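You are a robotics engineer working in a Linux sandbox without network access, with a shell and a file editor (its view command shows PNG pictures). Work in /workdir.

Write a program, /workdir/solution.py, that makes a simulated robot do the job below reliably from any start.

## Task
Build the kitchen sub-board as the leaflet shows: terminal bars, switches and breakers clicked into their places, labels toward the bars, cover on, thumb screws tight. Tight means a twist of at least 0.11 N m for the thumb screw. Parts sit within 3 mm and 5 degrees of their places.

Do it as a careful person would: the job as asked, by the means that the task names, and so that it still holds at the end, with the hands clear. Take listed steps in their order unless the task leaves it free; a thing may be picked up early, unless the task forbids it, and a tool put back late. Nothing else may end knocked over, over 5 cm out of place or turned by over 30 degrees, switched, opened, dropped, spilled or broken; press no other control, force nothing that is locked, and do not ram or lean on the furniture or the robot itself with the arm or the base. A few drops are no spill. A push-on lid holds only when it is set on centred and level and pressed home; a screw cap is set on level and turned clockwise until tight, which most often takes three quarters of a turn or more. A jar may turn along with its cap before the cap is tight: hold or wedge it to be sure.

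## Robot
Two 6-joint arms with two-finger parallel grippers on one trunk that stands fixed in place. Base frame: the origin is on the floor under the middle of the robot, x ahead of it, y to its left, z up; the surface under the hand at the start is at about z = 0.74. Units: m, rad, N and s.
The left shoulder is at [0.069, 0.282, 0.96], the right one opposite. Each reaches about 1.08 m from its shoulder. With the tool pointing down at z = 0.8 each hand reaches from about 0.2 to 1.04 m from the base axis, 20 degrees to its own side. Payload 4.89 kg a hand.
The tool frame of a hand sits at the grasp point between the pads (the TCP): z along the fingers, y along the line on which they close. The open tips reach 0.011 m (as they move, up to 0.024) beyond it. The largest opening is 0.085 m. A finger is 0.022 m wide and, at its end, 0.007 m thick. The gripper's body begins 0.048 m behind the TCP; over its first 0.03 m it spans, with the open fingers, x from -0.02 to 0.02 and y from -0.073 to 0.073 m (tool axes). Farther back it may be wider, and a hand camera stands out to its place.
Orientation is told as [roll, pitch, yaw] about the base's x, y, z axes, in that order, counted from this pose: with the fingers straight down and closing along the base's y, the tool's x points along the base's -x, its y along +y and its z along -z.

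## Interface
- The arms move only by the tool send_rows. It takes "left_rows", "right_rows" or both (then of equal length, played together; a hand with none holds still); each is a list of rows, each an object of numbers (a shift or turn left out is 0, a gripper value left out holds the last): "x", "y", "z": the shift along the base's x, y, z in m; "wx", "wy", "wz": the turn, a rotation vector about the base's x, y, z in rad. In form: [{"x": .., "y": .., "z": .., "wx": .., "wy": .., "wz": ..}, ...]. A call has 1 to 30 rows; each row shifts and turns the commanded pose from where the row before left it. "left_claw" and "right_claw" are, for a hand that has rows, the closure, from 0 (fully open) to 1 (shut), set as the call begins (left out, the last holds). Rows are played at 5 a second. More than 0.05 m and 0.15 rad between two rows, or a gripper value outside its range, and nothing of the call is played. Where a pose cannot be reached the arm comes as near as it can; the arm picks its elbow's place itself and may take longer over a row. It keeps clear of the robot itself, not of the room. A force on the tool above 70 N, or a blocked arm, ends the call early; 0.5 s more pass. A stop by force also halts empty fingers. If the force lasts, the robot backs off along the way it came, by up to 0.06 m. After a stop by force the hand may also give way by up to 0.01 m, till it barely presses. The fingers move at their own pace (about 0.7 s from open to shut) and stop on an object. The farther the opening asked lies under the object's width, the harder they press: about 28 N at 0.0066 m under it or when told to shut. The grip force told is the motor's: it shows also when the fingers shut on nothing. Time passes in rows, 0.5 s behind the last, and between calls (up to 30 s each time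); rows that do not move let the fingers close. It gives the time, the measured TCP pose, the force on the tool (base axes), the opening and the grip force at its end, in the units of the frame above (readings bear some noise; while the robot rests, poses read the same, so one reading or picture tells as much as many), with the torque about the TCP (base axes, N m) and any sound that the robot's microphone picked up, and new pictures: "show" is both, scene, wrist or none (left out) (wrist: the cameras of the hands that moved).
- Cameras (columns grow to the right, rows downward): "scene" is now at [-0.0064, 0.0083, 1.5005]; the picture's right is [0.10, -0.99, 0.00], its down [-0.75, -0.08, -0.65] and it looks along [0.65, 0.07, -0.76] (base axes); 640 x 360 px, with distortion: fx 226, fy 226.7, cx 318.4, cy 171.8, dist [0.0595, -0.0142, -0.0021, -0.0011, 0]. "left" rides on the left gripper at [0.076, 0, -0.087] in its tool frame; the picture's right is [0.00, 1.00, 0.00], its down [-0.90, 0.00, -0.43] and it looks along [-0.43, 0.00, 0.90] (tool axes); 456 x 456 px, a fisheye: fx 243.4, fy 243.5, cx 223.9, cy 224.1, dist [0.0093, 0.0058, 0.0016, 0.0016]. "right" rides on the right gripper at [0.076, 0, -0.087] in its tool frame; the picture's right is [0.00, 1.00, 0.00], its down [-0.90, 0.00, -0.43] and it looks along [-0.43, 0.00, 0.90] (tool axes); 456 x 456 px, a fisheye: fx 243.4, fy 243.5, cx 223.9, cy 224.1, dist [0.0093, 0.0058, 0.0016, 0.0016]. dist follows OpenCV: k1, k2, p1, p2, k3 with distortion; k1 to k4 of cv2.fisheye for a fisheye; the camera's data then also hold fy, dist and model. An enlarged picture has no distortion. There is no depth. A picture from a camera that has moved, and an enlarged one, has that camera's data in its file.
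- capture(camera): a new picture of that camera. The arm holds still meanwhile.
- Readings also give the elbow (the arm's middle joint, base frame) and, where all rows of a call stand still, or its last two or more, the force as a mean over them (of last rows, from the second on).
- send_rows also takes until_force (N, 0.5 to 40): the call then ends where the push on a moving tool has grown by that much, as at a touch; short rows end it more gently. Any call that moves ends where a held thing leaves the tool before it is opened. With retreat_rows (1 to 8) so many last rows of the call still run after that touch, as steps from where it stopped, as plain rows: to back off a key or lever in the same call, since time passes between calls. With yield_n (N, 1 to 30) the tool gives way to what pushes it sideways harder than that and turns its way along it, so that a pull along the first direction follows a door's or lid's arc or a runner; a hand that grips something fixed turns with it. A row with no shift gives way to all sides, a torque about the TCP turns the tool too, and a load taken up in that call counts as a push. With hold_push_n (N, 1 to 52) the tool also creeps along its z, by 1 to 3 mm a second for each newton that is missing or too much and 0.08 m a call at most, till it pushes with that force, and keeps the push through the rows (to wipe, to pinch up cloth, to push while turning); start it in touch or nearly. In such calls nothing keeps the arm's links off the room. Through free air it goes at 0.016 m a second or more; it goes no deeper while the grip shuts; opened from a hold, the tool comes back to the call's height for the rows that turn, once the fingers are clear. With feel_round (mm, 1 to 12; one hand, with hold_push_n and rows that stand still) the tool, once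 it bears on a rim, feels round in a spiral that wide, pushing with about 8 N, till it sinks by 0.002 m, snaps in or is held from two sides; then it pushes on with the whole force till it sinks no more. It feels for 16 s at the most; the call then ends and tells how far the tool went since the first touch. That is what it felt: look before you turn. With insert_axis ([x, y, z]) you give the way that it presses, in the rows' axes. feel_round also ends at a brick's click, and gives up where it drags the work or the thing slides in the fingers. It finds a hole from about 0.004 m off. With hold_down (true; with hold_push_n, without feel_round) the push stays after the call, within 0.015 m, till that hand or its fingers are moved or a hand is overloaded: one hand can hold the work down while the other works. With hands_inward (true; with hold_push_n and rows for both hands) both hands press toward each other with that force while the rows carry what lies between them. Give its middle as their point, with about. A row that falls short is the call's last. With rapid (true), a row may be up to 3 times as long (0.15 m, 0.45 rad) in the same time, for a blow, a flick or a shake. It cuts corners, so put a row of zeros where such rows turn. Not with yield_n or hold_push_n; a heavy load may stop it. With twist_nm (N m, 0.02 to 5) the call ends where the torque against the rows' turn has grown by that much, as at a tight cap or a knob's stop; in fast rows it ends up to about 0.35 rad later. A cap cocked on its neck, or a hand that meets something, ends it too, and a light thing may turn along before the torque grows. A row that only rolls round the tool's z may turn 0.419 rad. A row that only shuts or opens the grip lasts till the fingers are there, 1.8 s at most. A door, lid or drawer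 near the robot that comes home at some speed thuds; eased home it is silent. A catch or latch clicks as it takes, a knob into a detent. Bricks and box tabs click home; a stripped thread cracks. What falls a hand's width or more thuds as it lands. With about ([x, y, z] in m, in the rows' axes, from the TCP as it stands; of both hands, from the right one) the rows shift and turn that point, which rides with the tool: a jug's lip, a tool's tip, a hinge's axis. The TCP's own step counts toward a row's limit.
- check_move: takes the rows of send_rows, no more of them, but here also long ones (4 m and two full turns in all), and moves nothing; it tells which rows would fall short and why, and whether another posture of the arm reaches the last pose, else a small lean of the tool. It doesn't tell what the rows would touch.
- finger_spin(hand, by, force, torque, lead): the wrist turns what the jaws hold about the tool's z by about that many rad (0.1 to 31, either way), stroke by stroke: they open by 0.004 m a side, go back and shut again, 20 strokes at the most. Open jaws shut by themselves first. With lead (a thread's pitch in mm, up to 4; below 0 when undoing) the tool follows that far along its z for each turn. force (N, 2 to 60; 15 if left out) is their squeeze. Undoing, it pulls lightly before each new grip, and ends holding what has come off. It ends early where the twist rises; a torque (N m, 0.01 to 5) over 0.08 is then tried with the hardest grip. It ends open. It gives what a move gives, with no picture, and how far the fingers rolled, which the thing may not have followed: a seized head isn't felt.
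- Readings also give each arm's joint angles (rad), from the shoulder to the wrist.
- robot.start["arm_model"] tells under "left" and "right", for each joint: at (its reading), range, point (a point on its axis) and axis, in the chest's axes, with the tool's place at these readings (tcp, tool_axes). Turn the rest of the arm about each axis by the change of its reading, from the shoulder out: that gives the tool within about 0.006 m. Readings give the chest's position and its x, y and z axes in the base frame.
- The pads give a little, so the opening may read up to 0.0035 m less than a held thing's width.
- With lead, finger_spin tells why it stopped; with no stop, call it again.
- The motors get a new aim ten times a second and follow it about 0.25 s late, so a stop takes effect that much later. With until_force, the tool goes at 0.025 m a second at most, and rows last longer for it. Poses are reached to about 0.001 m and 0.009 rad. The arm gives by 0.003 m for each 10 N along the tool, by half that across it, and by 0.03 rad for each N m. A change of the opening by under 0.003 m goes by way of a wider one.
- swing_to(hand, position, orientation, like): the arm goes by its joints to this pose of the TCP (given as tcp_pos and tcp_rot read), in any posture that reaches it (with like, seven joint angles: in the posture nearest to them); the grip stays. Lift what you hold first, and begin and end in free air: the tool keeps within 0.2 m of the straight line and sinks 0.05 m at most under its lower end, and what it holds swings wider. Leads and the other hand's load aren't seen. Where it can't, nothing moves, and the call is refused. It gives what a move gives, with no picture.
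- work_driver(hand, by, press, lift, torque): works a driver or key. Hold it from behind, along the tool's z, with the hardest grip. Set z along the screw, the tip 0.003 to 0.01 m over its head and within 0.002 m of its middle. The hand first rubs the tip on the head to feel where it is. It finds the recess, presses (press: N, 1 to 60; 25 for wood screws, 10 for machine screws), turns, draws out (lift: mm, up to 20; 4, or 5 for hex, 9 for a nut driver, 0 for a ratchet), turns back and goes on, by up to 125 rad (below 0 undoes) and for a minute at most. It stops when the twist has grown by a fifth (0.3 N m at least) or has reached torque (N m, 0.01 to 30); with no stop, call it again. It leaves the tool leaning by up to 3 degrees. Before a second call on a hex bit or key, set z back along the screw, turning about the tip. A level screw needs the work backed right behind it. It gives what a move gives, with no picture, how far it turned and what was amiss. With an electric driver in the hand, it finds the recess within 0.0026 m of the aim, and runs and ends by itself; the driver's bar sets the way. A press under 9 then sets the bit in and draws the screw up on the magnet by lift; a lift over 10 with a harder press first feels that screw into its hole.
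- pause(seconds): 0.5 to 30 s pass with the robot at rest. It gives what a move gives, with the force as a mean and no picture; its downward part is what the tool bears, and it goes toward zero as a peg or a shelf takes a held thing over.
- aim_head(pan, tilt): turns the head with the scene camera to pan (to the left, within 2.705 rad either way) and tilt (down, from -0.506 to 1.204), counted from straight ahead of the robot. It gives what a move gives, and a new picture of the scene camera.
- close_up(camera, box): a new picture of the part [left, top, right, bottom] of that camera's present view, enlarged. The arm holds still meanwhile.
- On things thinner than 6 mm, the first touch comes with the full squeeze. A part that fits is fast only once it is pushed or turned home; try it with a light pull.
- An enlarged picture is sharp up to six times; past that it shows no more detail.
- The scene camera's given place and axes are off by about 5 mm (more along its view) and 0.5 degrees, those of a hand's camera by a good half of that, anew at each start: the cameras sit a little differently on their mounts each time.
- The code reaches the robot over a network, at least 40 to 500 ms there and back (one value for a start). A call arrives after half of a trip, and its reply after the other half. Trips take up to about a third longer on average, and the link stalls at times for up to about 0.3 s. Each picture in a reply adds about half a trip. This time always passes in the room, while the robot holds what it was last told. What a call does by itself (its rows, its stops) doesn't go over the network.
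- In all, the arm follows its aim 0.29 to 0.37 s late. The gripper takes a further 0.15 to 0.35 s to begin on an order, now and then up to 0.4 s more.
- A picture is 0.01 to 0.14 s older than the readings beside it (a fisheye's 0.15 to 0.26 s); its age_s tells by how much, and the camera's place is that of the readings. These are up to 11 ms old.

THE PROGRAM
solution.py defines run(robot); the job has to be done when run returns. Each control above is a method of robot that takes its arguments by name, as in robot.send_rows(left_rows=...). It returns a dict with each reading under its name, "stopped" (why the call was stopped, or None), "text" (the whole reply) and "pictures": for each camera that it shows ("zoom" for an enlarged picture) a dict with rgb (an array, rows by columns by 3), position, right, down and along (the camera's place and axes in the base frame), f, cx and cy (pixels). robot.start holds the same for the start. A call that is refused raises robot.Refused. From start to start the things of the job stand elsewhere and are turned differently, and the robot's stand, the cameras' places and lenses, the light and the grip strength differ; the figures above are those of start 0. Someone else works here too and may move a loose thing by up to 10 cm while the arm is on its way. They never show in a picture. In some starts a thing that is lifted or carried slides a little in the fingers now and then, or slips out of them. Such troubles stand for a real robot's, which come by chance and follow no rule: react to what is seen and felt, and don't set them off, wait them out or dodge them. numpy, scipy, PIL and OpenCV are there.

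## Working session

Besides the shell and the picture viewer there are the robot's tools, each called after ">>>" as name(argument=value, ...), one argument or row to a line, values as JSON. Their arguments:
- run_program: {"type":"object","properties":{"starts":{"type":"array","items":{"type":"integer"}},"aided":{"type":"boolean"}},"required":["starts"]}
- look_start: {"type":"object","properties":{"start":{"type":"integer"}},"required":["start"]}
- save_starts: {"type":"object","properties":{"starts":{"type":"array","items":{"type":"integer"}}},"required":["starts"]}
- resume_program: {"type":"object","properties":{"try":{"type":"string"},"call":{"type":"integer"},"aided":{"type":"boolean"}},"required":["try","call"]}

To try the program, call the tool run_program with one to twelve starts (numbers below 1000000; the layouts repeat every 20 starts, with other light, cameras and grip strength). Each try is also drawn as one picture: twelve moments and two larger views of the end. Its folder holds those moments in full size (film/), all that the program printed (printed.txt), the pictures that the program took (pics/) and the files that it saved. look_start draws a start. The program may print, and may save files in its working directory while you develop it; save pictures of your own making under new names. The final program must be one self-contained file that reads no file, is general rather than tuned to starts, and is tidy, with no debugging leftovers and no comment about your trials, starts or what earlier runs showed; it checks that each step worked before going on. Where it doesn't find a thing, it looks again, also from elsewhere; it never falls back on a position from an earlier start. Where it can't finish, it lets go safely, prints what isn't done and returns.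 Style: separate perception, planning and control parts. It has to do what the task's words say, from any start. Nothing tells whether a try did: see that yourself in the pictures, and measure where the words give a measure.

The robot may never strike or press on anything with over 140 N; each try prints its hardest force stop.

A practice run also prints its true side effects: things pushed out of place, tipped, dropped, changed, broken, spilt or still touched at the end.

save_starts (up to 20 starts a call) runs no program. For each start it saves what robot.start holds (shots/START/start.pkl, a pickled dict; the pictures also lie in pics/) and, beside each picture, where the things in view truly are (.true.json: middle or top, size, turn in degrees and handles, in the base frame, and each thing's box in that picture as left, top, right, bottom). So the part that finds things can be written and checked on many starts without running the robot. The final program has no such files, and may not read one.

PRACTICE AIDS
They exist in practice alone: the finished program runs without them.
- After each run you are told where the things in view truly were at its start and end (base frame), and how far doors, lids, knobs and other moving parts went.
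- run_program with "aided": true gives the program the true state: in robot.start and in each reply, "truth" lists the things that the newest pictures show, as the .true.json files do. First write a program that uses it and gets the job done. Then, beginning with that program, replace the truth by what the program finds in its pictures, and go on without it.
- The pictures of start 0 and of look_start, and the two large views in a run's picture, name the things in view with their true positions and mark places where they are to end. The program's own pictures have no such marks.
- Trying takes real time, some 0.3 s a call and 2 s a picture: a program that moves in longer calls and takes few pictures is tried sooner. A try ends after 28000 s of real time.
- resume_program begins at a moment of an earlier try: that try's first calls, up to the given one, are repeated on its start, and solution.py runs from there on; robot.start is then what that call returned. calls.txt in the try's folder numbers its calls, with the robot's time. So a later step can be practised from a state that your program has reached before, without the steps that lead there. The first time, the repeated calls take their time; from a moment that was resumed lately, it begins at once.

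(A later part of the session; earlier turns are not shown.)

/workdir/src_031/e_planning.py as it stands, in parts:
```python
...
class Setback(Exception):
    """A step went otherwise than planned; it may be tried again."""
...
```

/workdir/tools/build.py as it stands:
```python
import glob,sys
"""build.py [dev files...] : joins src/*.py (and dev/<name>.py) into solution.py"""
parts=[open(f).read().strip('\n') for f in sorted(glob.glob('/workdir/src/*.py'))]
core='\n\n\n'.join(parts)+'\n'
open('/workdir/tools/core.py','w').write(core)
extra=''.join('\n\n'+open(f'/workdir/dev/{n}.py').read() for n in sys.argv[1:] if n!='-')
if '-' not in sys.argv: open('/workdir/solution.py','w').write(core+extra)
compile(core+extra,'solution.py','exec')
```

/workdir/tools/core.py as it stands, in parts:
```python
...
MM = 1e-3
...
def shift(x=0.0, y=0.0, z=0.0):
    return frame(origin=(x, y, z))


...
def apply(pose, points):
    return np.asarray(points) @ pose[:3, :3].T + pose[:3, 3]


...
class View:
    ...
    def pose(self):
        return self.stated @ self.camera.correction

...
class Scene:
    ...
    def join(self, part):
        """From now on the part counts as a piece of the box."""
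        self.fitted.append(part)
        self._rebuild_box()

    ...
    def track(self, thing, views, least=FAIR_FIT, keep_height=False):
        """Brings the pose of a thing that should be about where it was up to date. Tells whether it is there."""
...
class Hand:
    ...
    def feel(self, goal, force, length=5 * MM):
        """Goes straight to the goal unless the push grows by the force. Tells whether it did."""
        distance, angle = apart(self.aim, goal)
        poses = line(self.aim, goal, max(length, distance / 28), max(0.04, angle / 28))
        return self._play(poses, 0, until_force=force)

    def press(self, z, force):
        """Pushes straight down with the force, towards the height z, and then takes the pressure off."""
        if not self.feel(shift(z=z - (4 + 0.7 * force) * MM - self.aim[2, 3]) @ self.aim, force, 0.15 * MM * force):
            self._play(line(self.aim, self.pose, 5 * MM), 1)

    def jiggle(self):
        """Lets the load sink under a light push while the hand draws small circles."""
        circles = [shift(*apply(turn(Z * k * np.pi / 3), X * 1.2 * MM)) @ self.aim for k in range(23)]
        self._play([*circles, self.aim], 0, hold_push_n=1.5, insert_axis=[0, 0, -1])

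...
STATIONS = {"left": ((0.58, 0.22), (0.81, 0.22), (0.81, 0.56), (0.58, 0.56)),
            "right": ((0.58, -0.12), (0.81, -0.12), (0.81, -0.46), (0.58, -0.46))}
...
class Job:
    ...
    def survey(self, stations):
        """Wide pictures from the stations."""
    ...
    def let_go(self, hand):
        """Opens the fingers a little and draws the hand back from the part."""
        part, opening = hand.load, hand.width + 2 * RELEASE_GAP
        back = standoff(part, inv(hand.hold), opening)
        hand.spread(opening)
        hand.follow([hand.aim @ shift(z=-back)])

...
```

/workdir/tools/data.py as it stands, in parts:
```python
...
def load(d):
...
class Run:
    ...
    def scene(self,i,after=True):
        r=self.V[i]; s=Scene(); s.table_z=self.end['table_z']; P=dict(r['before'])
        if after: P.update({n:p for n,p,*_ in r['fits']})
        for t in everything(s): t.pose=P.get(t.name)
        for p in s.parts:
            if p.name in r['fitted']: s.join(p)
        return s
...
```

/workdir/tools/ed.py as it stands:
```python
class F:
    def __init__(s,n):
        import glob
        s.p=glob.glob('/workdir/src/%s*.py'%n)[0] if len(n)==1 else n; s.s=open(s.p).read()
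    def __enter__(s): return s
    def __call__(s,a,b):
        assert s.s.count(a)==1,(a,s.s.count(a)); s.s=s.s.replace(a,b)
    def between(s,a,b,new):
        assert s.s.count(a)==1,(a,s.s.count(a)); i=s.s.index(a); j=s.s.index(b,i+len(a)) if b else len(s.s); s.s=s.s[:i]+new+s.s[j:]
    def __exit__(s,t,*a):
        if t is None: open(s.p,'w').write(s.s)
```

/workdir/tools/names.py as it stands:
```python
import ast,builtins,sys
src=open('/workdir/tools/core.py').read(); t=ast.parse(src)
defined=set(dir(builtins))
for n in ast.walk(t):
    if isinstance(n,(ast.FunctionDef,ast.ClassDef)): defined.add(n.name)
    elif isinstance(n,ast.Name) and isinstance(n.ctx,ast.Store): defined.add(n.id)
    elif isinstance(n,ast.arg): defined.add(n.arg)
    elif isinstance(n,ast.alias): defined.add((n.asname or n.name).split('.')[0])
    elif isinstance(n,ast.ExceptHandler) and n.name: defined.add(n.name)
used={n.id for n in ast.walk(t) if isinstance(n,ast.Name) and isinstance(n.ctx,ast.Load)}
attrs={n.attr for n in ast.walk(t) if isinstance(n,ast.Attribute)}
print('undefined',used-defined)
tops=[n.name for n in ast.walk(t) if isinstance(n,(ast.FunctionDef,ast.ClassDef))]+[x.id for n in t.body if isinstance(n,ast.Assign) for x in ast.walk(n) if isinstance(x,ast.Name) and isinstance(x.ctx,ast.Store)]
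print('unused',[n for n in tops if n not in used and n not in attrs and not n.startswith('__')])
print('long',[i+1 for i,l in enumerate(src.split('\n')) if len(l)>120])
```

View /workdir/view/a.png

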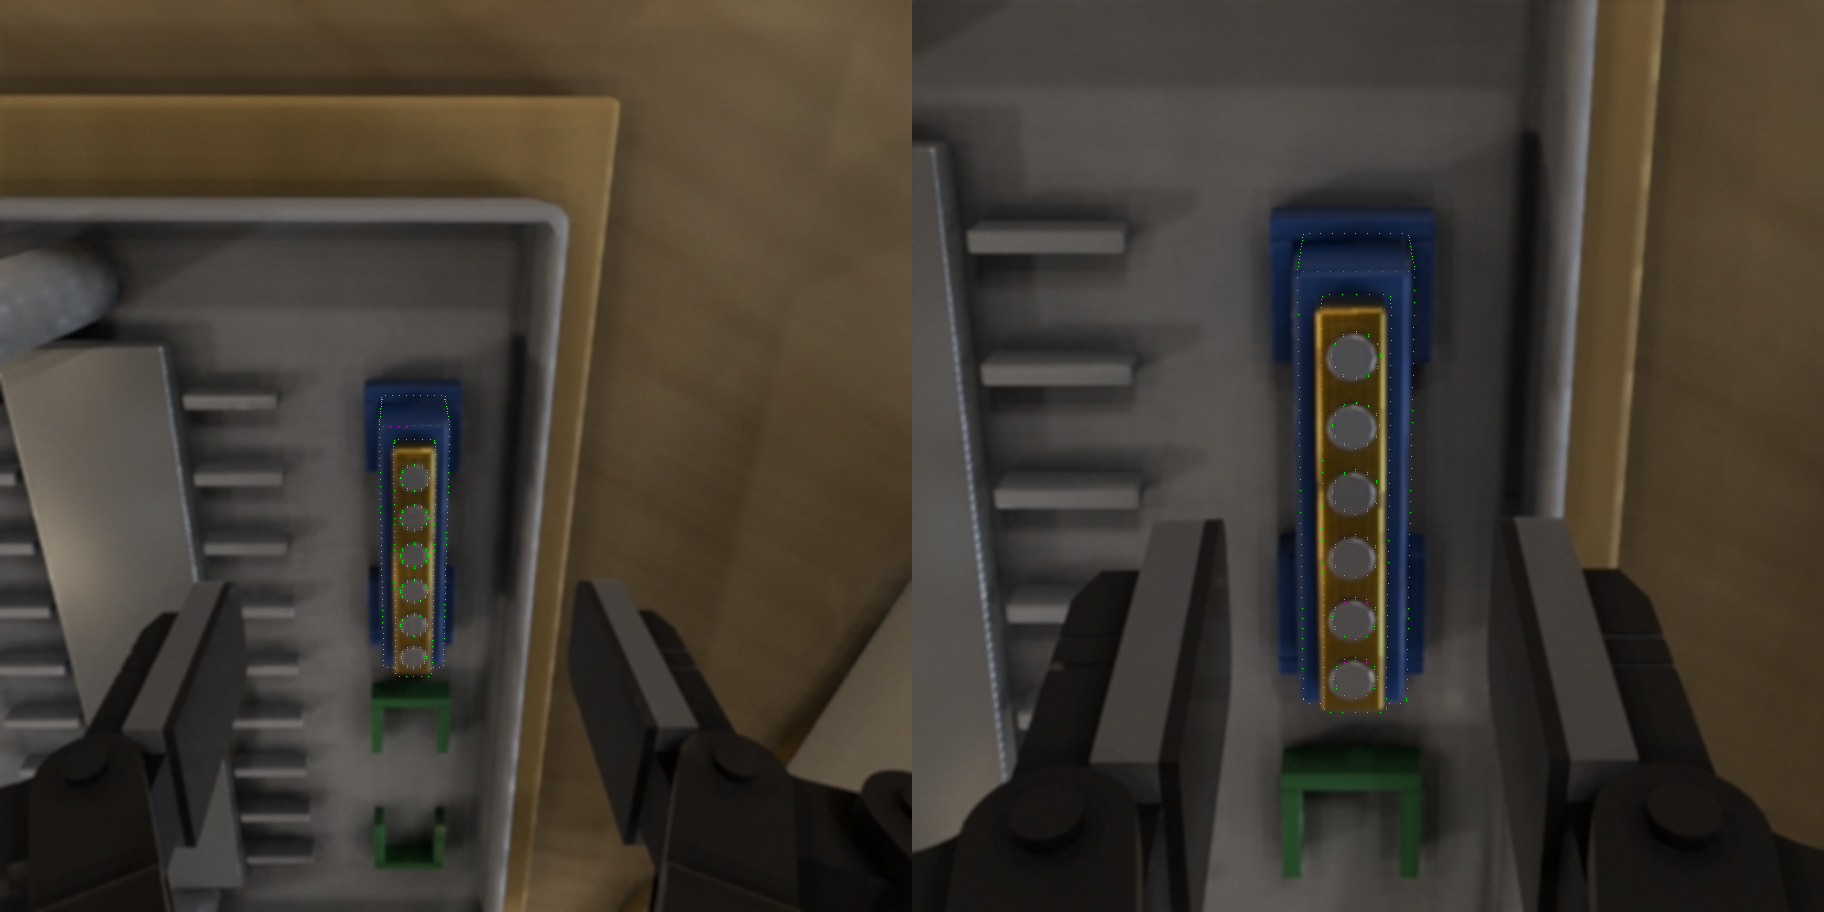

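```bash
cd /workdir && cat > tools/e1.py <<'EOF'
from ed import F
with F('g') as r:
    r('TRIES = 4','TRIES = 8')
    r('''        """Lowers the hand to the height z, jiggling the load once it is guided. Tells whether it got there."""
        hand.press(z, hand.load.push)
        for _ in range(3):
            if 2.5 * MM < hand.pose[2, 3] - z < hand.load.mouth:
                hand.jiggle()
        if hand.load.is_round and hand.pose[2, 3] - z < 3.5 * MM:     # its thread takes only at the hole's bottom
            hand.press(z, 2 * hand.load.push)
''','''        """Lowers the hand to the height z, jiggling the load once it is guided. Tells whether it got there."""
        part = hand.load
        hand.press(z, part.push)
        if not part.is_round and 0 < hand.pose[2, 3] - z - part.mouth < 6 * MM:    # it lies flat and can slide in
            hand.jiggle()
        for _ in range(3):
            if 2.5 * MM < hand.pose[2, 3] - z < part.mouth:
                hand.jiggle()
        if part.is_round and hand.pose[2, 3] - z < 3.5 * MM:     # its thread takes only at the hole's bottom
            hand.press(z, 2 * part.push)
''')
    r('''            seen = scene.track(scene.box, views) and scene.track(part, views, keep_height=part.is_round)
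            if not (seen and scene.is_seated(part)):
                raise Setback("it is not in its seat")
''','''            seen = scene.track(scene.box, views) and scene.track(part, views, keep_height=part.clicked or part.is_round)
            if not (seen and scene.is_seated(part)):
                raise Setback("it is not seen in its seat")
''')
    r('''        if hand.feel(shift(z=0.025) @ hand.aim, 8):
            self.let_go(hand)
''','''        if hand.feel(shift(z=0.025) @ hand.aim, 8):
            hand.load.clicked = not hand.load.mouth and self.scene.is_near_seat(hand.load)
            self.let_go(hand)
''')
    r('''        views = self.survey(STATIONS)
        large =''','''        for part in scene.loose:
            if part.clicked and scene.is_near_seat(part):
                scene.join(part)
        views = self.survey(STATIONS)
        large =''')
with F('d') as r:
    r('''        if self.is_seated(part):
            self.join(part)

''','''        if self.is_seated(part):
            self.join(part)
        else:
            part.clicked = False

''')
    r('''    def is_seated(self''','''    def is_near_seat(self, part):
        seated = apply(self.box.pose @ part.seat, part.shape.middle)
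        return part.pose is not None and np.linalg.norm(part.middle - seated) < 0.012

    def is_seated(self''')
EOF
PYTHONPATH=tools python tools/e1.py && python tools/build.py && python tools/names.py; cat src/e_planning.py
```

```text
undefined set()
unused []
long []
# ======================================================================================
# Planning
# ======================================================================================

DOWN = frame(np.diag([-1.0, 1.0, -1.0]))    # the tool's axes with the fingers straight down
CRUISE = 0.125                              # over the table, for the lowest point that travels
MOST_LEAN, MOST_REGRASPS = 1.0, 2
RELEASE_GAP = 2.5 * MM
STROKE = 1.5                                # as far as the fingers can roll beside a switch
MARGINS = {"finger": 1 * MM, "link": 2 * MM, "body": 6 * MM}


class Setback(Exception):
    """A step went otherwise than planned; it may be tried again."""


def beam(start, end, half, beyond):
    """A box around a link's axis: its pose and its half sides."""
    pose = shift(*(start + end) / 2) @ swing(Z, unit(end - start))
    return pose, (half, half, np.linalg.norm(end - start) / 2 + beyond)


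class Arm:
    """Where an arm can put its hand, elbow up, and where its links then are."""
    UPPER, FORE, INSET, WRIST, HAND = 0.425, 0.392, 0.134, 0.1, 0.242
    MOST_SPAN, MOST_ROLL = 0.811, 2.85
    OTHERS_ROOM = 0.29      # around the other arm's shoulder

    def __init__(self, name):
        self.name, self.side = name, 1 if name == "left" else -1
        self.base = np.array([0.06, 0.42 * self.side, 0.96])

    def _wrist(self, place, pointing):
        """The wrist's centre, the normal of the arm's plane, and the direction of the link before the hand."""
        centre = place - self.HAND * pointing
        x, y, _ = centre - self.base
        heading = np.arctan2(y, x) + self.side * np.arcsin(min(1.0, self.INSET / np.hypot(x, y)))
        across = np.array([-np.sin(heading), np.cos(heading), 0])
        return centre, across, unit(np.cross(pointing, across))

    def roll(self, pose):
        """The last joint's angle at this pose of the tool."""
        ahead = self._wrist(pose[:3, 3], pose[:3, 2])[2]
        return np.arctan2(-pose[:3, 0] @ np.cross(ahead, pose[:3, 2]), -pose[:3, 0] @ ahead)

    def pose_at(self, place, pointing, roll):
        ahead = self._wrist(place, pointing)[2]
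        x = -np.cos(roll) * ahead - np.sin(roll) * np.cross(ahead, pointing)
        return frame(np.column_stack([x, np.cross(pointing, x), pointing]), place)

    def links(self, pose):
        """The wrist and forearm as solids, or None if the pose is out of reach."""
        centre, across, ahead = self._wrist(pose[:3, 3], pose[:3, 2])
        bend = centre - self.WRIST * ahead
        end = bend + self.side * self.INSET * across
        out = end - self.base
        span = np.linalg.norm(out)
        crowding = np.hypot(*(centre - self.base * (1, -1, 1))[:2]) < self.OTHERS_ROOM
        if crowding or not 0.22 < span < self.MOST_SPAN or abs(self.roll(pose)) > self.MOST_ROLL:
            return None
        along = (self.UPPER ** 2 - self.FORE ** 2 + span ** 2) / (2 * span)
        elbow = self.base + (along * out + np.sqrt(self.UPPER ** 2 - along ** 2) * np.cross(out, across)) / span
        poses, half = zip(beam(centre + 0.05 * pose[:3, 2], centre, 0.04, 0.045), beam(centre, bend, 0.038, 0.045),
                          beam(bend, end, 0.038, 0.045), beam(end, elbow, 0.04, 0.04))
        return Solids(np.array(poses), np.array(half), np.full(4, 8 * MM))

    def sweep(self, start, end):
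        """Close-set poses from start (left out) to end, on which the last joint turns steadily."""
        rolls = self.roll(start), self.roll(end)
        turning = abs(rolls[1] - rolls[0]) + angle_between(start[:3, 2], end[:3, 2])
        count = int(max(apart(start, end)[0] / 0.0149, turning / 0.06)) + 1
        return [self.pose_at((1 - t) * start[:3, 3] + t * end[:3, 3], unit((1 - t) * start[:3, 2] + t * end[:3, 2]),
                             (1 - t) * rolls[0] + t * rolls[1]) for t in np.arange(1, count + 1) / count]


@lru_cache(maxsize=None)
def hand_solids(opening):
    shape = hand_shape(opening)
    return shape.solids(np.array([MARGINS[kind] for kind in shape.colours[:-1]]))


@dataclass
class Rig:
    """An arm, its hand's opening, and the solids of what it holds in the tool's frame."""
    arm: Arm
    opening: float
    load: Solids = None

    @property
    def solids(self):
        hand = hand_solids(round(self.opening, 4))
        return Solids.joined([hand, self.load]) if self.load else hand

    def slack(self, poses, obstacles, enough=0.01):
        """The least spare room at these poses, up to enough; -1 if one is out of reach."""
        links = [self.arm.links(pose) for pose in poses]
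        if not all(links):
            return -1.0
        return Solids.joined([self.solids.at(poses), *links]).slack(obstacles, enough)

    def lowest(self, pose):
        solids = self.solids.at(pose)
        return (solids.poses[:, 2, 3] - (np.abs(solids.poses[:, 2, :3]) * solids.half).sum(1)).min()


def perches(rig, pose, table_z):
    """Poses over this one at travelling height, drawn back towards the shoulder more and more, or else away."""
    rise = max(0.0, table_z + CRUISE - rig.lowest(pose))
    back = unit((rig.arm.base - pose[:3, 3]) * (1, 0.3, 0))
    return [shift(*(distance * back + rise * Z)) @ pose
            for distance in (0, 0.025, 0.05, 0.1, 0.17, 0.26, -0.06, -0.14)]


def perch(rig, pose, scene, obstacles):
    """The free pose at travelling height that is nearest to this one."""
    return max(perches(rig, pose, scene.table_z), key=lambda p: min(rig.slack([p], obstacles), 0))


def route(rig, start, goal, scene, obstacles):
    """Waypoints to the goal: straight if it is near, else up, across and down."""
    allowed = min(0.0, max(rig.slack([start], obstacles), -0.02), max(rig.slack([goal], obstacles), -0.002)) - 0.5 * MM

    def free(*stops):
        return all(rig.slack(rig.arm.sweep(a, b), obstacles) >= allowed for a, b in zip(stops, stops[1:]))

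    def ways_up(pose):
        ways = []
        for top in perches(rig, pose, scene.table_z):
            rise = top[2, 3] - pose[2, 3]
            ways += [stops for stops in ([pose, shift(z=share * rise) @ pose, top] for share in (1, 0.4, 0))
                     if free(*stops)][:1]
        return ways

    if np.hypot(*(goal - start)[:2, 3]) < 0.06 and apart(start, goal)[1] < 0.3 and free(start, goal):
        return [goal]
    ways_out = ways_up(start) or [[start, perch(rig, start, scene, obstacles)]]
    pairs = itertools.product(enumerate(ways_out), enumerate(ways_up(goal)))
    for (_, out), (_, into) in sorted(pairs, key=lambda pair: pair[0][0] + pair[1][0]):
        if free(out[-1], into[-1]):
            return out[1:] + into[::-1]
    raise Setback("there is no free way")


@dataclass(eq=False)
class Grasp:
    tool: np.ndarray    # the tool's pose in the part's frame
    width: float
    reach: float        # of the fingertips beyond the TCP
    cost: float


def face_grasps(part, axis, block, extra_cost):
    """Grasps that pinch a block of the part along an axis, from all around and at many depths."""
    span = np.reshape(block[:6], (3, 2)) * MM
    closing, width = np.eye(3)[axis], span[axis, 1] - span[axis, 0]
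    stations = [[span[k].mean()] if k == axis else np.arange(span[k, 0] + MM / 2, span[k, 1], MM) for k in range(3)]
    face = np.array(list(itertools.product(*stations)))
    enough, reach = min(0.25 * len(face), 100), fingertip(width)
    for tilt in np.radians(np.arange(-180, 180, 15)):
        pointing = apply(turn(closing * tilt), -Z if axis < 2 else -Y)
        sideways = np.cross(closing, pointing)
        for depth, offset in itertools.product(np.arange(-16, 15, 2) * MM, np.arange(-12, 13, 3) * MM):
            tip = span.mean(1) + depth * pointing + offset * sideways
            behind = (tip - face) @ pointing
            touched = face[(behind > 0) & (behind < PAD_LENGTH) & (np.abs((face - tip) @ sideways) < PAD_WIDTH / 2)]
            if len(touched) >= enough:
                lever = np.hypot(*(touched.mean(0) - span.mean(1))[:2])
                cost = extra_cost + 0.6 * np.log(400 / min(len(touched), 400)) + 40 * lever + 15 * abs(offset)
                for sign in (1, -1):
                    axes = np.column_stack([sign * sideways, sign * closing, pointing])
                    yield Grasp(frame(axes, tip - reach * pointing), width, reach, cost)


@lru_cache(maxsize=None)
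def grasps(part):
    return [grasp for pinch in part.pinches for grasp in face_grasps(part, *pinch)]


@lru_cache(maxsize=None)
def suits(part, grasp):
    """Whether nothing of the hand but its pads meets the part."""
    hand = hand_solids(round(grasp.width + 2.6 * MM, 4)).at(grasp.tool @ shift(z=1.2 * MM))
    return hand.slack(part.shape.solids()) > 0


def standoff(part, tool, opening):
    """How far the tool, at this pose in the part's frame, has to draw back to be clear of the part."""
    return fingertip(opening) - apply(inv(tool), part.shape.corners)[:, 2].min() + 12 * MM


def lean(tool):
    return np.arccos(np.clip(-tool[..., 2, 2], -1, 1))


def tightness(slack):
    return max(0.0, 1 - slack / (5 * MM)) ** 2


def pick_cost(arm, part, pose, grasp, obstacles):
    """The cost of picking the part from this pose, and the opening to come with; None if it cannot be done."""
    tool = pose @ grasp.tool
    closed = Rig(arm, grasp.width).slack([tool @ shift(z=MM), shift(z=0.025) @ tool], obstacles)
    if closed < 0:
        return None
    options = []
    for gap, cost in ((7 * MM, 0), (3.5 * MM, 0.5)):
        opening = min(grasp.width + 2 * gap, WIDEST)
        back = standoff(part, grasp.tool, opening)
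        slack = Rig(arm, opening).slack([tool @ shift(z=-share * back) for share in (0, 0.5, 1)], obstacles)
        if slack >= 0:
            options.append((cost + tightness(min(slack, closed)) + 0.03 * arm.roll(tool) ** 2, opening))
        if slack > 2 * MM:
            break
    return min(options, default=None)


def put_cost(arm, tool, width, obstacles):
    """The cost of letting go with the tool at this pose; None if it cannot be done."""
    poses = [tool, tool @ shift(z=-0.03), shift(z=0.025) @ tool, shift(z=0.06) @ tool]
    slack = Rig(arm, width + 2 * RELEASE_GAP).slack(poses, obstacles)
    if slack >= 0:
        slack = min(slack, Rig(arm, width).slack([tool], obstacles))
    return tightness(slack) + 0.03 * arm.roll(tool) ** 2 if slack >= 0 else None


def best_put(arm, targets, tool, width, obstacles):
    """Of the part's target poses, the one that suits a hold (the tool in the part's frame), with its cost."""
    best = None
    for target in sorted(targets, key=lambda t: abs(arm.roll(t @ tool)))[:8]:
        cost = put_cost(arm, target @ tool, width, obstacles)
        if cost is not None and (best is None or cost < best[0]):
            best = cost, target
            if cost < 0.3:
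                break
    return best


def free_places(scene, part):
    """A few level places on the table or on a board with room for the part and the fingers, best first."""
    radius = np.hypot(*part.shape.corners[:, :2].T).max() + 8 * MM
    obstacles, near = scene.obstacles(part), (part.middle + scene.box.middle) / 2
    places = []
    for x, y in itertools.product(np.arange(0.38, 0.8, 0.02), scene.box.pose[1, 3] + np.arange(-0.44, 0.45, 0.02)):
        z, level = scene.table_z, scene.area[0, 1] + 2 * radius < y < scene.area[1, 1] - 2 * radius
        for board in (board for board in scene.boards if board.pose is not None):
            outside = (np.abs(apply(inv(board.pose), (x, y, z))[:2]) - board.shape.spans[0, :2, 1]).max()
            level &= abs(outside) > radius + 5 * MM
            z += board.shape.spans[0, 2, 1] * (outside < 0)
        column = Solids(shift(x, y, z + 0.2)[None], np.array([[radius, radius, 0.1]]), np.zeros(1))
        foot = Solids(shift(x, y, z + 0.06)[None], np.array([[radius, radius, 0.048]]), np.zeros(1))
        above = Solids(*(values[obstacles.poses[:, 2, 3] > z] for values in vars(obstacles).values()))
        room = Solids.joined([column, foot]).slack(above, 0.07) if level else -1
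        if room > 0:
            places.append((np.hypot(x - near[0], y - near[1]) + abs(x - 0.55) - 6 * room, (x, y, z)))
    chosen = []
    for _, place in sorted(places):
        if len(chosen) < 4 and all(np.hypot(*np.subtract(place, other)[:2]) > 0.1 for other in chosen):
            chosen.append(place)
    return chosen


def turned_around(part, up, place):
    """The poses in which the part may rest at the place with that direction up."""
    return [resting(part.shape, up, yaw, np.array(place)) for yaw in np.arange(12) * np.pi / 6]


def level_spin(part, pose):
    """The turn of a round part about its axis that makes its y axis level."""
    slope_x, slope_y = pose[2, :2]
    if not part.is_round or np.hypot(slope_x, slope_y) < 0.3:
        return frame()
    return turn(Z * np.arctan2(slope_y, slope_x))


def clears_ground(part, pose, options):
    """For each grasp, whether the fingertips stay over the ground that the part rests on at this pose."""
    tools = pose @ np.array([grasp.tool for grasp in options])
    tips = tools[:, 2, 3] + tools[:, 2, 2] * [grasp.reach for grasp in options]
    return tips - np.abs(tools[:, 2, 0]) * PAD_WIDTH / 2 > apply(pose, part.shape.corners)[:, 2].min()


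@dataclass
class Goal:
    """Poses that a part may be taken to; they differ by turns about the upright."""
    targets: list
    is_seat: bool = False
    puts: dict = field(default_factory=dict)    # best_put for each (arm, grasp) that has been tried


@dataclass
class Transfer:
    """How a part is to be picked and where it then goes."""
    cost: float
    arm: Arm
    tool: np.ndarray    # the tool's pose in the part's frame
    width: float
    opening: float
    target: np.ndarray
    to_seat: bool


class Planner:
    """Finds the way of a part to its seat that takes the fewest regrasps."""

    def __init__(self, scene, part, arms):
        self.scene, self.part, self.arms = scene, part, arms
        self.obstacles = scene.obstacles(part)
        self.seat = Goal([scene.box.pose @ part.seat @ spin for spin in part.spins], is_seat=True)
        self.stopovers = {}

    def _queue(self, pose, goal, shunned):
        """The (cost, arm, spin, grasp) with which the hand leans no more than it may, cheapest first."""
        part, options = self.part, grasps(self.part)
        tools = np.array([grasp.tool for grasp in options])
        put_lean = lean(goal.targets[0] @ tools)
        costs = np.array([grasp.cost for grasp in options]) + (3 if goal.is_seat else 1) * put_lean ** 2
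        costs += 0.4 * goal.is_seat * (tools[:, :2, 0] @ part.lead_in[:2] < 0)  # the camera sees more on the free side
        can_put = put_lean < (part.lean if goal.is_seat else MOST_LEAN)
        can_put &= clears_ground(part, goal.targets[0], options)
        queue = []
        for spin in (level_spin(part, pose) @ spin for spin in part.spins):
            picks = pose @ spin @ tools
            fine = np.flatnonzero(can_put & (lean(picks) < MOST_LEAN) & clears_ground(part, pose @ spin, options))
            totals = costs + lean(picks) ** 2
            for failed in shunned:
                totals += 2 * (np.abs(picks[:, :3, 1] @ failed[:3, 1]) > 0.9) * (picks[:, :3, 2] @ failed[:3, 2] > 0.95)
            for arm in self.arms:
                crossing = 0.7 * (arm.side * (pose[1, 3] - self.scene.box.pose[1, 3]) < 0)
                queue += [(totals[k] + crossing, arm, spin, options[k]) for k in fine]
        return sorted(queue, key=lambda entry: entry[0])

    def best_transfer(self, pose, goal, shunned=(), choices=30):
        """The cheapest of the first few transfers from the pose to the goal that can be done, or None."""
        found, hopeless = [], set()
        for cost, arm, spin, grasp in self._queue(pose, goal, shunned):
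            if len(found) >= choices or any(cost > transfer.cost for transfer in found):
                break
            bearing = arm, id(spin), grasp.tool[:3, :3].tobytes()
            if bearing in hopeless or goal.puts.get((arm, grasp), True) is None or not suits(self.part, grasp):
                continue
            pick = pick_cost(arm, self.part, pose @ spin, grasp, self.obstacles)
            if not pick:
                drawn_back = pose @ spin @ grasp.tool @ shift(z=-0.015)
                if Rig(arm, grasp.width).slack([drawn_back], self.obstacles) < -6 * MM:
                    hopeless.add(bearing)
                continue
            if (arm, grasp) not in goal.puts:
                goal.puts[arm, grasp] = best_put(arm, goal.targets, grasp.tool, grasp.width, self.obstacles)
            if goal.puts[arm, grasp]:
                put, target = goal.puts[arm, grasp]
                found.append(Transfer(cost + pick[0] + put, arm, spin @ grasp.tool, grasp.width, pick[1],
                                      target @ inv(spin), goal.is_seat))
        return min(found, key=lambda transfer: transfer.cost, default=None)

    def _stopover(self, regrasps, rest, place):
        """The poses at the place from which the part gets to its seat with so many regrasps. Those are
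        preferred from which it also does when it ends up turned a little. A screw is let go with its shank
        somewhat raised, as it cannot be turned farther from standing on its head, and settles by itself."""
        part, up = self.part, self.part.rests[rest]
        onward = list(self.goals(regrasps - 1, [place]))
        good = np.array([any(self.best_transfer(pose, goal, choices=1) for goal in onward)
                         for pose in turned_around(part, up, place)])
        safe = good & np.roll(good, 1) & np.roll(good, -1)
        poses = turned_around(part, unit(up - 0.268 * Z) if part.is_round else up, place)
        return Goal(list(itertools.compress(poses, safe if safe.any() else good)))

    def goals(self, regrasps, places):
        """Where the part may be taken so that it gets to its seat with so many regrasps."""
        if not regrasps:
            yield self.seat
            return
        for key in itertools.product([regrasps], range(len(self.part.rests)), places):
            if key not in self.stopovers:
                self.stopovers[key] = self._stopover(*key)
            if self.stopovers[key].targets:
                yield self.stopovers[key]

    def _all_goals(self):
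        """The goals from the best on. The last ones only bring the part into the open, any way up."""
        yield self.seat
        places = free_places(self.scene, self.part)
        for regrasps in range(1, MOST_REGRASPS + 1):
            yield from self.goals(regrasps, places)
        for place, up in itertools.product(places[:2], (Z, X, -X, Y, -Y, -Z)):
            yield Goal(turned_around(self.part, up, place))

    def first_transfer(self, shunned):
        for goal in self._all_goals():
            transfer = self.best_transfer(self.part.pose, goal, shunned)
            if transfer:
                return transfer
        raise Setback("there is no way to grasp it")


def plan_turning(scene, screw, arms):
    """The arm that turns a thumb screw, and its tool's pose in the box's frame in the middle of a stroke."""
    options, obstacles = [], scene.obstacles(scene.box)
    for arm, yaw in itertools.product(arms, (0, np.pi)):
        tool = shift(*screw.seat[:2, 3], (COVER_Z + COVER_TOP + 6) * MM + fingertip(SCREW_HEAD)) @ turn(Z * yaw) @ DOWN
        pose = scene.box.pose @ tool
        if Rig(arm, 0.03).slack([pose @ turn(Z * STROKE * share) for share in (-0.5, 0, 0.5)], obstacles) > 0:
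            options.append((abs(arm.roll(pose)) - 10 * arm.side * pose[1, 3], arm, tool))
    if not options:
        raise Setback("neither hand can turn it")
    return min(options, key=lambda option: option[0])[1:]
```

```bash
cd /workdir && cp -r src src_032 && python tools/build.py log && df -h /workdir | tail -1 && du -sh runs && free -m
```

```text
/dev/vda        252G  3.7G   78G   5% /
2.2G	runs
               total        used        free      shared  buff/cache   available
Mem:            3984         362        2960          13         896        3622
Swap:              0           0           0
```

>>> run_program(
  starts=[821,824,829,832,837],
  aided=true,
)

```text
start 821: the program ran to its end; ended at 1498 s after 835 calls; force stops 0; side effects: none; picture: runs/032_start821/film.png
truly, at the start (base frame, m): sub-board back box middle [0.609, 0.065, 0.775], turned 26.0 degrees; sub-board cover middle [0.547, 0.36, 0.776], turned 97.0 degrees; red main switch middle [0.686, -0.41, 0.778], turned 122.0 degrees; grey trip switch middle [0.77, -0.419, 0.758], turned -101.0 degrees; purple hob breaker middle [0.605, -0.235, 0.787], turned -90.0 degrees; orange oven breaker middle [0.745, -0.173, 0.787], turned -90.0 degrees; teal socket breaker middle [0.605, -0.297, 0.787], turned -90.0 degrees; yellow light breaker middle [0.745, -0.235, 0.787], turned -90.0 degrees; blue terminal bar middle [0.932, 0.499, 0.752], turned -31.0 degrees; green terminal bar middle [0.681, 0.548, 0.752], turned 125.0 degrees; thumb screw middle [0.874, 0.421, 0.754], turned -20.0 degrees; thumb screw middle [0.735, 0.324, 0.763], turned 46.0 degrees; sub-board parts board middle [0.675, 0.375, 0.753], turned -90.0 degrees; sub-board parts board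 middle [0.675, -0.235, 0.744], turned -90.0 degrees; sub-board leaflet middle [0.97, 0.079, 0.873], turned -87.0 degrees
truly, at the end (base frame, m): sub-board back box middle [0.609, 0.065, 0.775], turned 27.0 degrees; sub-board cover middle [0.609, 0.066, 0.802], turned 27.0 degrees; red main switch middle [0.567, 0.028, 0.802], turned 27.0 degrees; grey trip switch middle [0.599, 0.044, 0.802], turned 27.0 degrees; purple hob breaker middle [0.623, 0.057, 0.802], turned 27.0 degrees; orange oven breaker middle [0.64, 0.065, 0.802], turned 27.0 degrees; teal socket breaker middle [0.656, 0.073, 0.802], turned 27.0 degrees; yellow light breaker middle [0.671, 0.081, 0.802], turned 27.0 degrees; blue terminal bar middle [0.547, 0.095, 0.777], turned 27.0 degrees; green terminal bar middle [0.622, 0.133, 0.777], turned -153.0 degrees; thumb screw middle [0.701, 0.095, 0.814], turned -61.0 degrees; thumb screw middle [0.529, 0.009, 0.814], turned -14.0 degrees; blue hinge carton middle [0.58, -0.78, 0.749], turned 86.0 degrees
truly, parts that move: brown spares box tuck flap turns from 90 (shut) to 0 (open) degrees: -0 at the start, -0 to -0 on the way, -0 at the end; brown spares box left lid wing turns from 90 (shut) to 0 (open) degrees: 0 at the start, 0 to 0 on the way, 0 at the end; brown spares box lid turns from 90 (shut) to 0 (open) degrees: -0 at the start, -0 to -0 on the way, -0 at the end; brown spares box left back ear turns from 90 (shut) to 0 (open) degrees: 0 at the start, 0 to 0 on the way, 0 at the end
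fitting the oven breaker: it slipped in the fingers
fitting the first thumb screw: it does not go into its seat
The first thumb screw is tight at 0.18 N m.
The second thumb screw is tight at 0.18 N m.
The sub-board is built.

start 824: the program ran to its end; ended at 1406 s after 645 calls; force stops 0; side effects: none; picture: runs/032_start824/film.png
truly, at the start (base frame, m): sub-board back box middle [0.552, 0.06, 0.775], turned 12.0 degrees; sub-board cover middle [0.493, 0.388, 0.776], turned -112.0 degrees; red main switch middle [0.818, -0.167, 0.778], turned -24.0 degrees; grey trip switch middle [0.514, -0.176, 0.787], turned 137.0 degrees; purple hob breaker middle [0.547, -0.249, 0.787], turned -89.0 degrees; orange oven breaker middle [0.686, -0.185, 0.787], turned -89.0 degrees; teal socket breaker middle [0.548, -0.311, 0.787], turned -89.0 degrees; yellow light breaker middle [0.687, -0.247, 0.787], turned -89.0 degrees; blue terminal bar middle [0.84, 0.384, 0.752], turned 25.0 degrees; green terminal bar middle [0.748, 0.348, 0.761], turned -168.0 degrees; thumb screw middle [0.717, 0.197, 0.749], turned -2.0 degrees; thumb screw middle [0.808, 0.497, 0.754], turned 6.0 degrees; sub-board parts board middle [0.625, 0.375, 0.753], turned -90.0 degrees; sub-board parts board middle [0.617, -0.248, 0.744], turned -89.0 degrees; sub-board leaflet middle [0.906, 0.12, 0.873], turned -93.0 degrees
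truly, at the end (base frame, m): sub-board back box middle [0.552, 0.06, 0.775], turned 12.0 degrees; sub-board cover middle [0.553, 0.061, 0.802], turned 12.0 degrees; red main switch middle [0.503, 0.036, 0.802], turned 12.0 degrees; grey trip switch middle [0.538, 0.043, 0.802], turned 12.0 degrees; purple hob breaker middle [0.564, 0.049, 0.802], turned 12.0 degrees; orange oven breaker middle [0.582, 0.052, 0.802], turned 12.0 degrees; teal socket breaker middle [0.599, 0.056, 0.802], turned 12.0 degrees; yellow light breaker middle [0.617, 0.06, 0.802], turned 12.0 degrees; blue terminal bar middle [0.5, 0.105, 0.777], turned 12.0 degrees; green terminal bar middle [0.582, 0.123, 0.777], turned -168.0 degrees; thumb screw middle [0.649, 0.066, 0.814], turned 30.0 degrees; thumb screw middle [0.461, 0.027, 0.814], turned -58.0 degrees; blue hinge carton middle [0.53, -0.78, 0.749], turned 86.0 degrees; brown spares box left inner wall middle [0.651, -0.805, 0.741], turned to 0.0 degrees (shut 90.0, open 0.0)
truly, parts that move: brown spares box left inner wall turns from 90 (shut) to 0 (open) degrees: 0 at the start, 0 to 0 on the way, 0 at the end; brown spares box tuck flap turns from 90 (shut) to 0 (open) degrees: -0 at the start, -0 to -0 on the way, -0 at the end; brown spares box lid turns from 90 (shut) to 0 (open) degrees: -0 at the start, -0 to -0 on the way, -0 at the end; brown spares box left lid wing turns from 90 (shut) to 0 (open) degrees: 0 at the start, 0 to 0 on the way, 0 at the end
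fitting the trip switch: it is not seen in its seat
fitting the hob breaker: it slipped in the fingers
The first thumb screw is tight at 0.19 N m.
The second thumb screw is tight at 0.19 N m.
The sub-board is built.

start 829: the program ran to its end; ended at 1413 s after 485 calls; force stops 0; side effects: none; picture: runs/032_start829/film.png
truly, at the start (base frame, m): sub-board back box middle [0.588, 0.023, 0.775], turned -174.0 degrees; sub-board cover middle [0.596, 0.391, 0.776], turned 45.0 degrees; red main switch middle [0.733, -0.469, 0.778], turned -91.0 degrees; grey trip switch middle [0.577, -0.2, 0.787], turned 145.0 degrees; purple hob breaker middle [0.587, -0.306, 0.787], turned -85.0 degrees; orange oven breaker middle [0.721, -0.232, 0.787], turned -85.0 degrees; teal socket breaker middle [0.592, -0.368, 0.787], turned -85.0 degrees; yellow light breaker middle [0.726, -0.293, 0.787], turned -85.0 degrees; blue terminal bar middle [0.788, 0.072, 0.752], turned 6.0 degrees; green terminal bar middle [0.756, 0.182, 0.758], turned 81.0 degrees; thumb screw middle [0.778, 0.324, 0.763], turned -177.0 degrees; thumb screw middle [0.845, 0.342, 0.754], turned 2.0 degrees; sub-board parts board middle [0.656, -0.3, 0.744], turned -85.0 degrees; sub-board parts board middle [0.664, 0.329, 0.753], turned -90.0 degrees; sub-board leaflet middle [0.937, 0.036, 0.873], turned -90.0 degrees
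truly, at the end (base frame, m): sub-board back box middle [0.588, 0.023, 0.775], turned -174.0 degrees; sub-board cover middle [0.596, 0.391, 0.776], turned 45.0 degrees; red main switch middle [0.733, -0.469, 0.778], turned -91.0 degrees; grey trip switch middle [0.577, -0.2, 0.787], turned 145.0 degrees; purple hob breaker middle [0.587, -0.306, 0.787], turned -85.0 degrees; orange oven breaker middle [0.721, -0.232, 0.787], turned -85.0 degrees; teal socket breaker middle [0.592, -0.368, 0.787], turned -85.0 degrees; yellow light breaker middle [0.726, -0.293, 0.787], turned -85.0 degrees; blue terminal bar middle [0.788, 0.072, 0.752], turned 6.0 degrees; green terminal bar middle [0.756, 0.182, 0.758], turned 81.0 degrees; thumb screw middle [0.778, 0.324, 0.763], turned -177.0 degrees; thumb screw middle [0.845, 0.342, 0.754], turned 2.0 degrees; blue hinge carton middle [0.58, -0.83, 0.749], turned 86.0 degrees
truly, parts that move: brown spares box tuck flap turns from 90 (shut) to 0 (open) degrees: -0 at the start, -0 to -0 on the way, -0 at the end; brown spares box left lid wing turns from 90 (shut) to 0 (open) degrees: 0 at the start, 0 to 0 on the way, 0 at the end; brown spares box left back ear turns from 90 (shut) to 0 (open) degrees: 0 at the start, 0 to 0 on the way, 0 at the end; brown spares box lid turns from 90 (shut) to 0 (open) degrees: -0 at the start, -0 to -0 on the way, -0 at the end
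fitting the blue terminal bar: the blue terminal bar is not to be found
fitting the blue terminal bar: the blue terminal bar is not to be found
fitting the blue terminal bar: the blue terminal bar is not to be found
fitting the blue terminal bar: the blue terminal bar is not to be found
fitting the blue terminal bar: the blue terminal bar is not to be found
fitting the blue terminal bar: the blue terminal bar is not to be found
fitting the blue terminal bar: the blue terminal bar is not to be found
fitting the blue terminal bar: the blue terminal bar is not to be found
Given up: the blue terminal bar is not to be found
Not done: fitting the blue terminal bar; fitting the green terminal bar; fitting the main switch; fitting the trip switch; fitting the hob breaker; fitting the oven breaker; fitting the socket breaker; fitting the light breaker; fitting the cover; fitting the first thumb screw; fitting the second thumb screw; tightening the first thumb screw; tightening the second thumb screw

start 832: the program ran to its end; ended at 1177 s after 517 calls; force stops 0; side effects: none; picture: runs/032_start832/film.png
truly, at the start (base frame, m): sub-board back box middle [0.533, 0.172, 0.775], turned 66.0 degrees; sub-board cover middle [0.598, 0.505, 0.776], turned 179.0 degrees; red main switch middle [0.687, -0.293, 0.784], turned -8.0 degrees; grey trip switch middle [0.929, -0.175, 0.76], turned -180.0 degrees; purple hob breaker middle [0.639, -0.152, 0.787], turned -86.0 degrees; orange oven breaker middle [0.774, -0.08, 0.787], turned -86.0 degrees; teal socket breaker middle [0.644, -0.214, 0.787], turned -86.0 degrees; yellow light breaker middle [0.779, -0.142, 0.787], turned -86.0 degrees; blue terminal bar middle [0.761, 0.136, 0.752],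 turned 84.0 degrees; green terminal bar middle [0.866, 0.191, 0.752], turned -57.0 degrees; thumb screw middle [0.805, 0.472, 0.763], turned -2.0 degrees; thumb screw middle [0.798, 0.649, 0.754], turned -34.0 degrees; sub-board parts board middle [0.725, 0.475, 0.753], turned -90.0 degrees; sub-board parts board middle [0.709, -0.147, 0.744], turned -86.0 degrees; sub-board leaflet middle [1.012, 0.22, 0.873], turned -89.0 degrees
truly, at the end (base frame, m): sub-board back box middle [0.531, 0.172, 0.775], turned 66.0 degrees; sub-board cover middle [0.53, 0.172, 0.802], turned 66.0 degrees; red main switch middle [0.522, 0.118, 0.802], turned 66.0 degrees; grey trip switch middle [0.537, 0.151, 0.802], turned 66.0 degrees; purple hob breaker middle [0.547, 0.175, 0.802], turned 66.0 degrees; orange oven breaker middle [0.554, 0.191, 0.802], turned 67.0 degrees; teal socket breaker middle [0.561, 0.207, 0.802], turned 66.0 degrees; yellow light breaker middle [0.569, 0.224, 0.802], turned 66.0 degrees; blue terminal bar middle [0.464, 0.156, 0.777], turned 66.0 degrees; green terminal bar middle [0.497, 0.233, 0.777], turned 67.0 degrees; thumb screw middle [0.582, 0.255, 0.814], turned -55.0 degrees; thumb screw middle [0.505, 0.079, 0.814], turned -167.0 degrees; blue hinge carton middle [0.63, -0.68, 0.749], turned 86.0 degrees
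truly, parts that move: brown spares box left lid wing turns from 90 (shut) to 0 (open) degrees: 0 at the start, 0 to 0 on the way, 0 at the end; brown spares box left back ear turns from 90 (shut) to 0 (open) degrees: 0 at the start, 0 to 0 on the way, 0 at the end; brown spares box tuck flap turns from 90 (shut) to 0 (open) degrees: -0 at the start, -0 to -0 on the way, -0 at the end; brown spares box lid turns from 90 (shut) to 0 (open) degrees: -0 at the start, -0 to -0 on the way, -0 at the end
The first thumb screw is tight at 0.19 N m.
The second thumb screw is tight at 0.22 N m.
The sub-board is built.

start 837: the program ran to its end; ended at 1232 s after 576 calls; force stops 0; side effects: none; picture: runs/032_start837/film.png
truly, at the start (base frame, m): sub-board back box middle [0.646, -0.004, 0.775], turned -168.0 degrees; sub-board cover middle [0.562, 0.332, 0.776], turned 6.0 degrees; red main switch middle [0.633, -0.451, 0.778], turned 70.0 degrees; grey trip switch middle [0.821, -0.447, 0.778], turned 102.0 degrees; purple hob breaker middle [0.595, -0.269, 0.787], turned -92.0 degrees; orange oven breaker middle [0.738, -0.213, 0.787], turned -92.0 degrees; teal socket breaker middle [0.592, -0.331, 0.787], turned -92.0 degrees; yellow light breaker middle [0.735, -0.275, 0.787], turned -92.0 degrees; blue terminal bar middle [0.872, 0.457, 0.752], turned 63.0 degrees; green terminal bar middle [0.823, 0.318, 0.761], turned 7.0 degrees; thumb screw middle [0.667, 0.176, 0.754], turned -36.0 degrees; thumb screw middle [0.585, 0.165, 0.754], turned 28.0 degrees; sub-board parts board middle [0.665, -0.272, 0.744], turned -92.0 degrees; sub-board parts board middle [0.668, 0.333, 0.753], turned -89.0 degrees
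truly, at the end (base frame, m): sub-board back box middle [0.645, -0.004, 0.775], turned -169.0 degrees; sub-board cover middle [0.645, -0.005, 0.802], turned -169.0 degrees; red main switch middle [0.696, 0.02, 0.802], turned -169.0 degrees; grey trip switch middle [0.661, 0.013, 0.802], turned -169.0 degrees; purple hob breaker middle [0.634, 0.008, 0.802], turned -169.0 degrees; orange oven breaker middle [0.617, 0.004, 0.802], turned -169.0 degrees; teal socket breaker middle [0.599, 0.001, 0.802], turned -169.0 degrees; yellow light breaker middle [0.581, -0.003, 0.802], turned -169.0 degrees; green terminal bar middle [0.615, -0.066, 0.777], turned 11.0 degrees; thumb screw middle [0.548, -0.009, 0.814], turned -53.0 degrees; thumb screw middle [0.737, 0.028, 0.814], turned -6.0 degrees; blue hinge carton middle [0.58, -0.83, 0.749], turned 86.0 degrees
truly, parts that move: brown spares box tuck flap turns from 90 (shut) to 0 (open) degrees: -0 at the start, -0 to -0 on the way, -0 at the end; brown spares box left lid wing turns from 90 (shut) to 0 (open) degrees: 0 at the start, 0 to 0 on the way, 0 at the end; brown spares box lid turns from 90 (shut) to 0 (open) degrees: -0 at the start, -0 to -0 on the way, -0 at the end; brown spares box left back ear turns from 90 (shut) to 0 (open) degrees: 0 at the start, 0 to 0 on the way, 0 at the end
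The first thumb screw is tight at 0.18 N m.
The second thumb screw is tight at 0.25 N m.
The sub-board is built.
```

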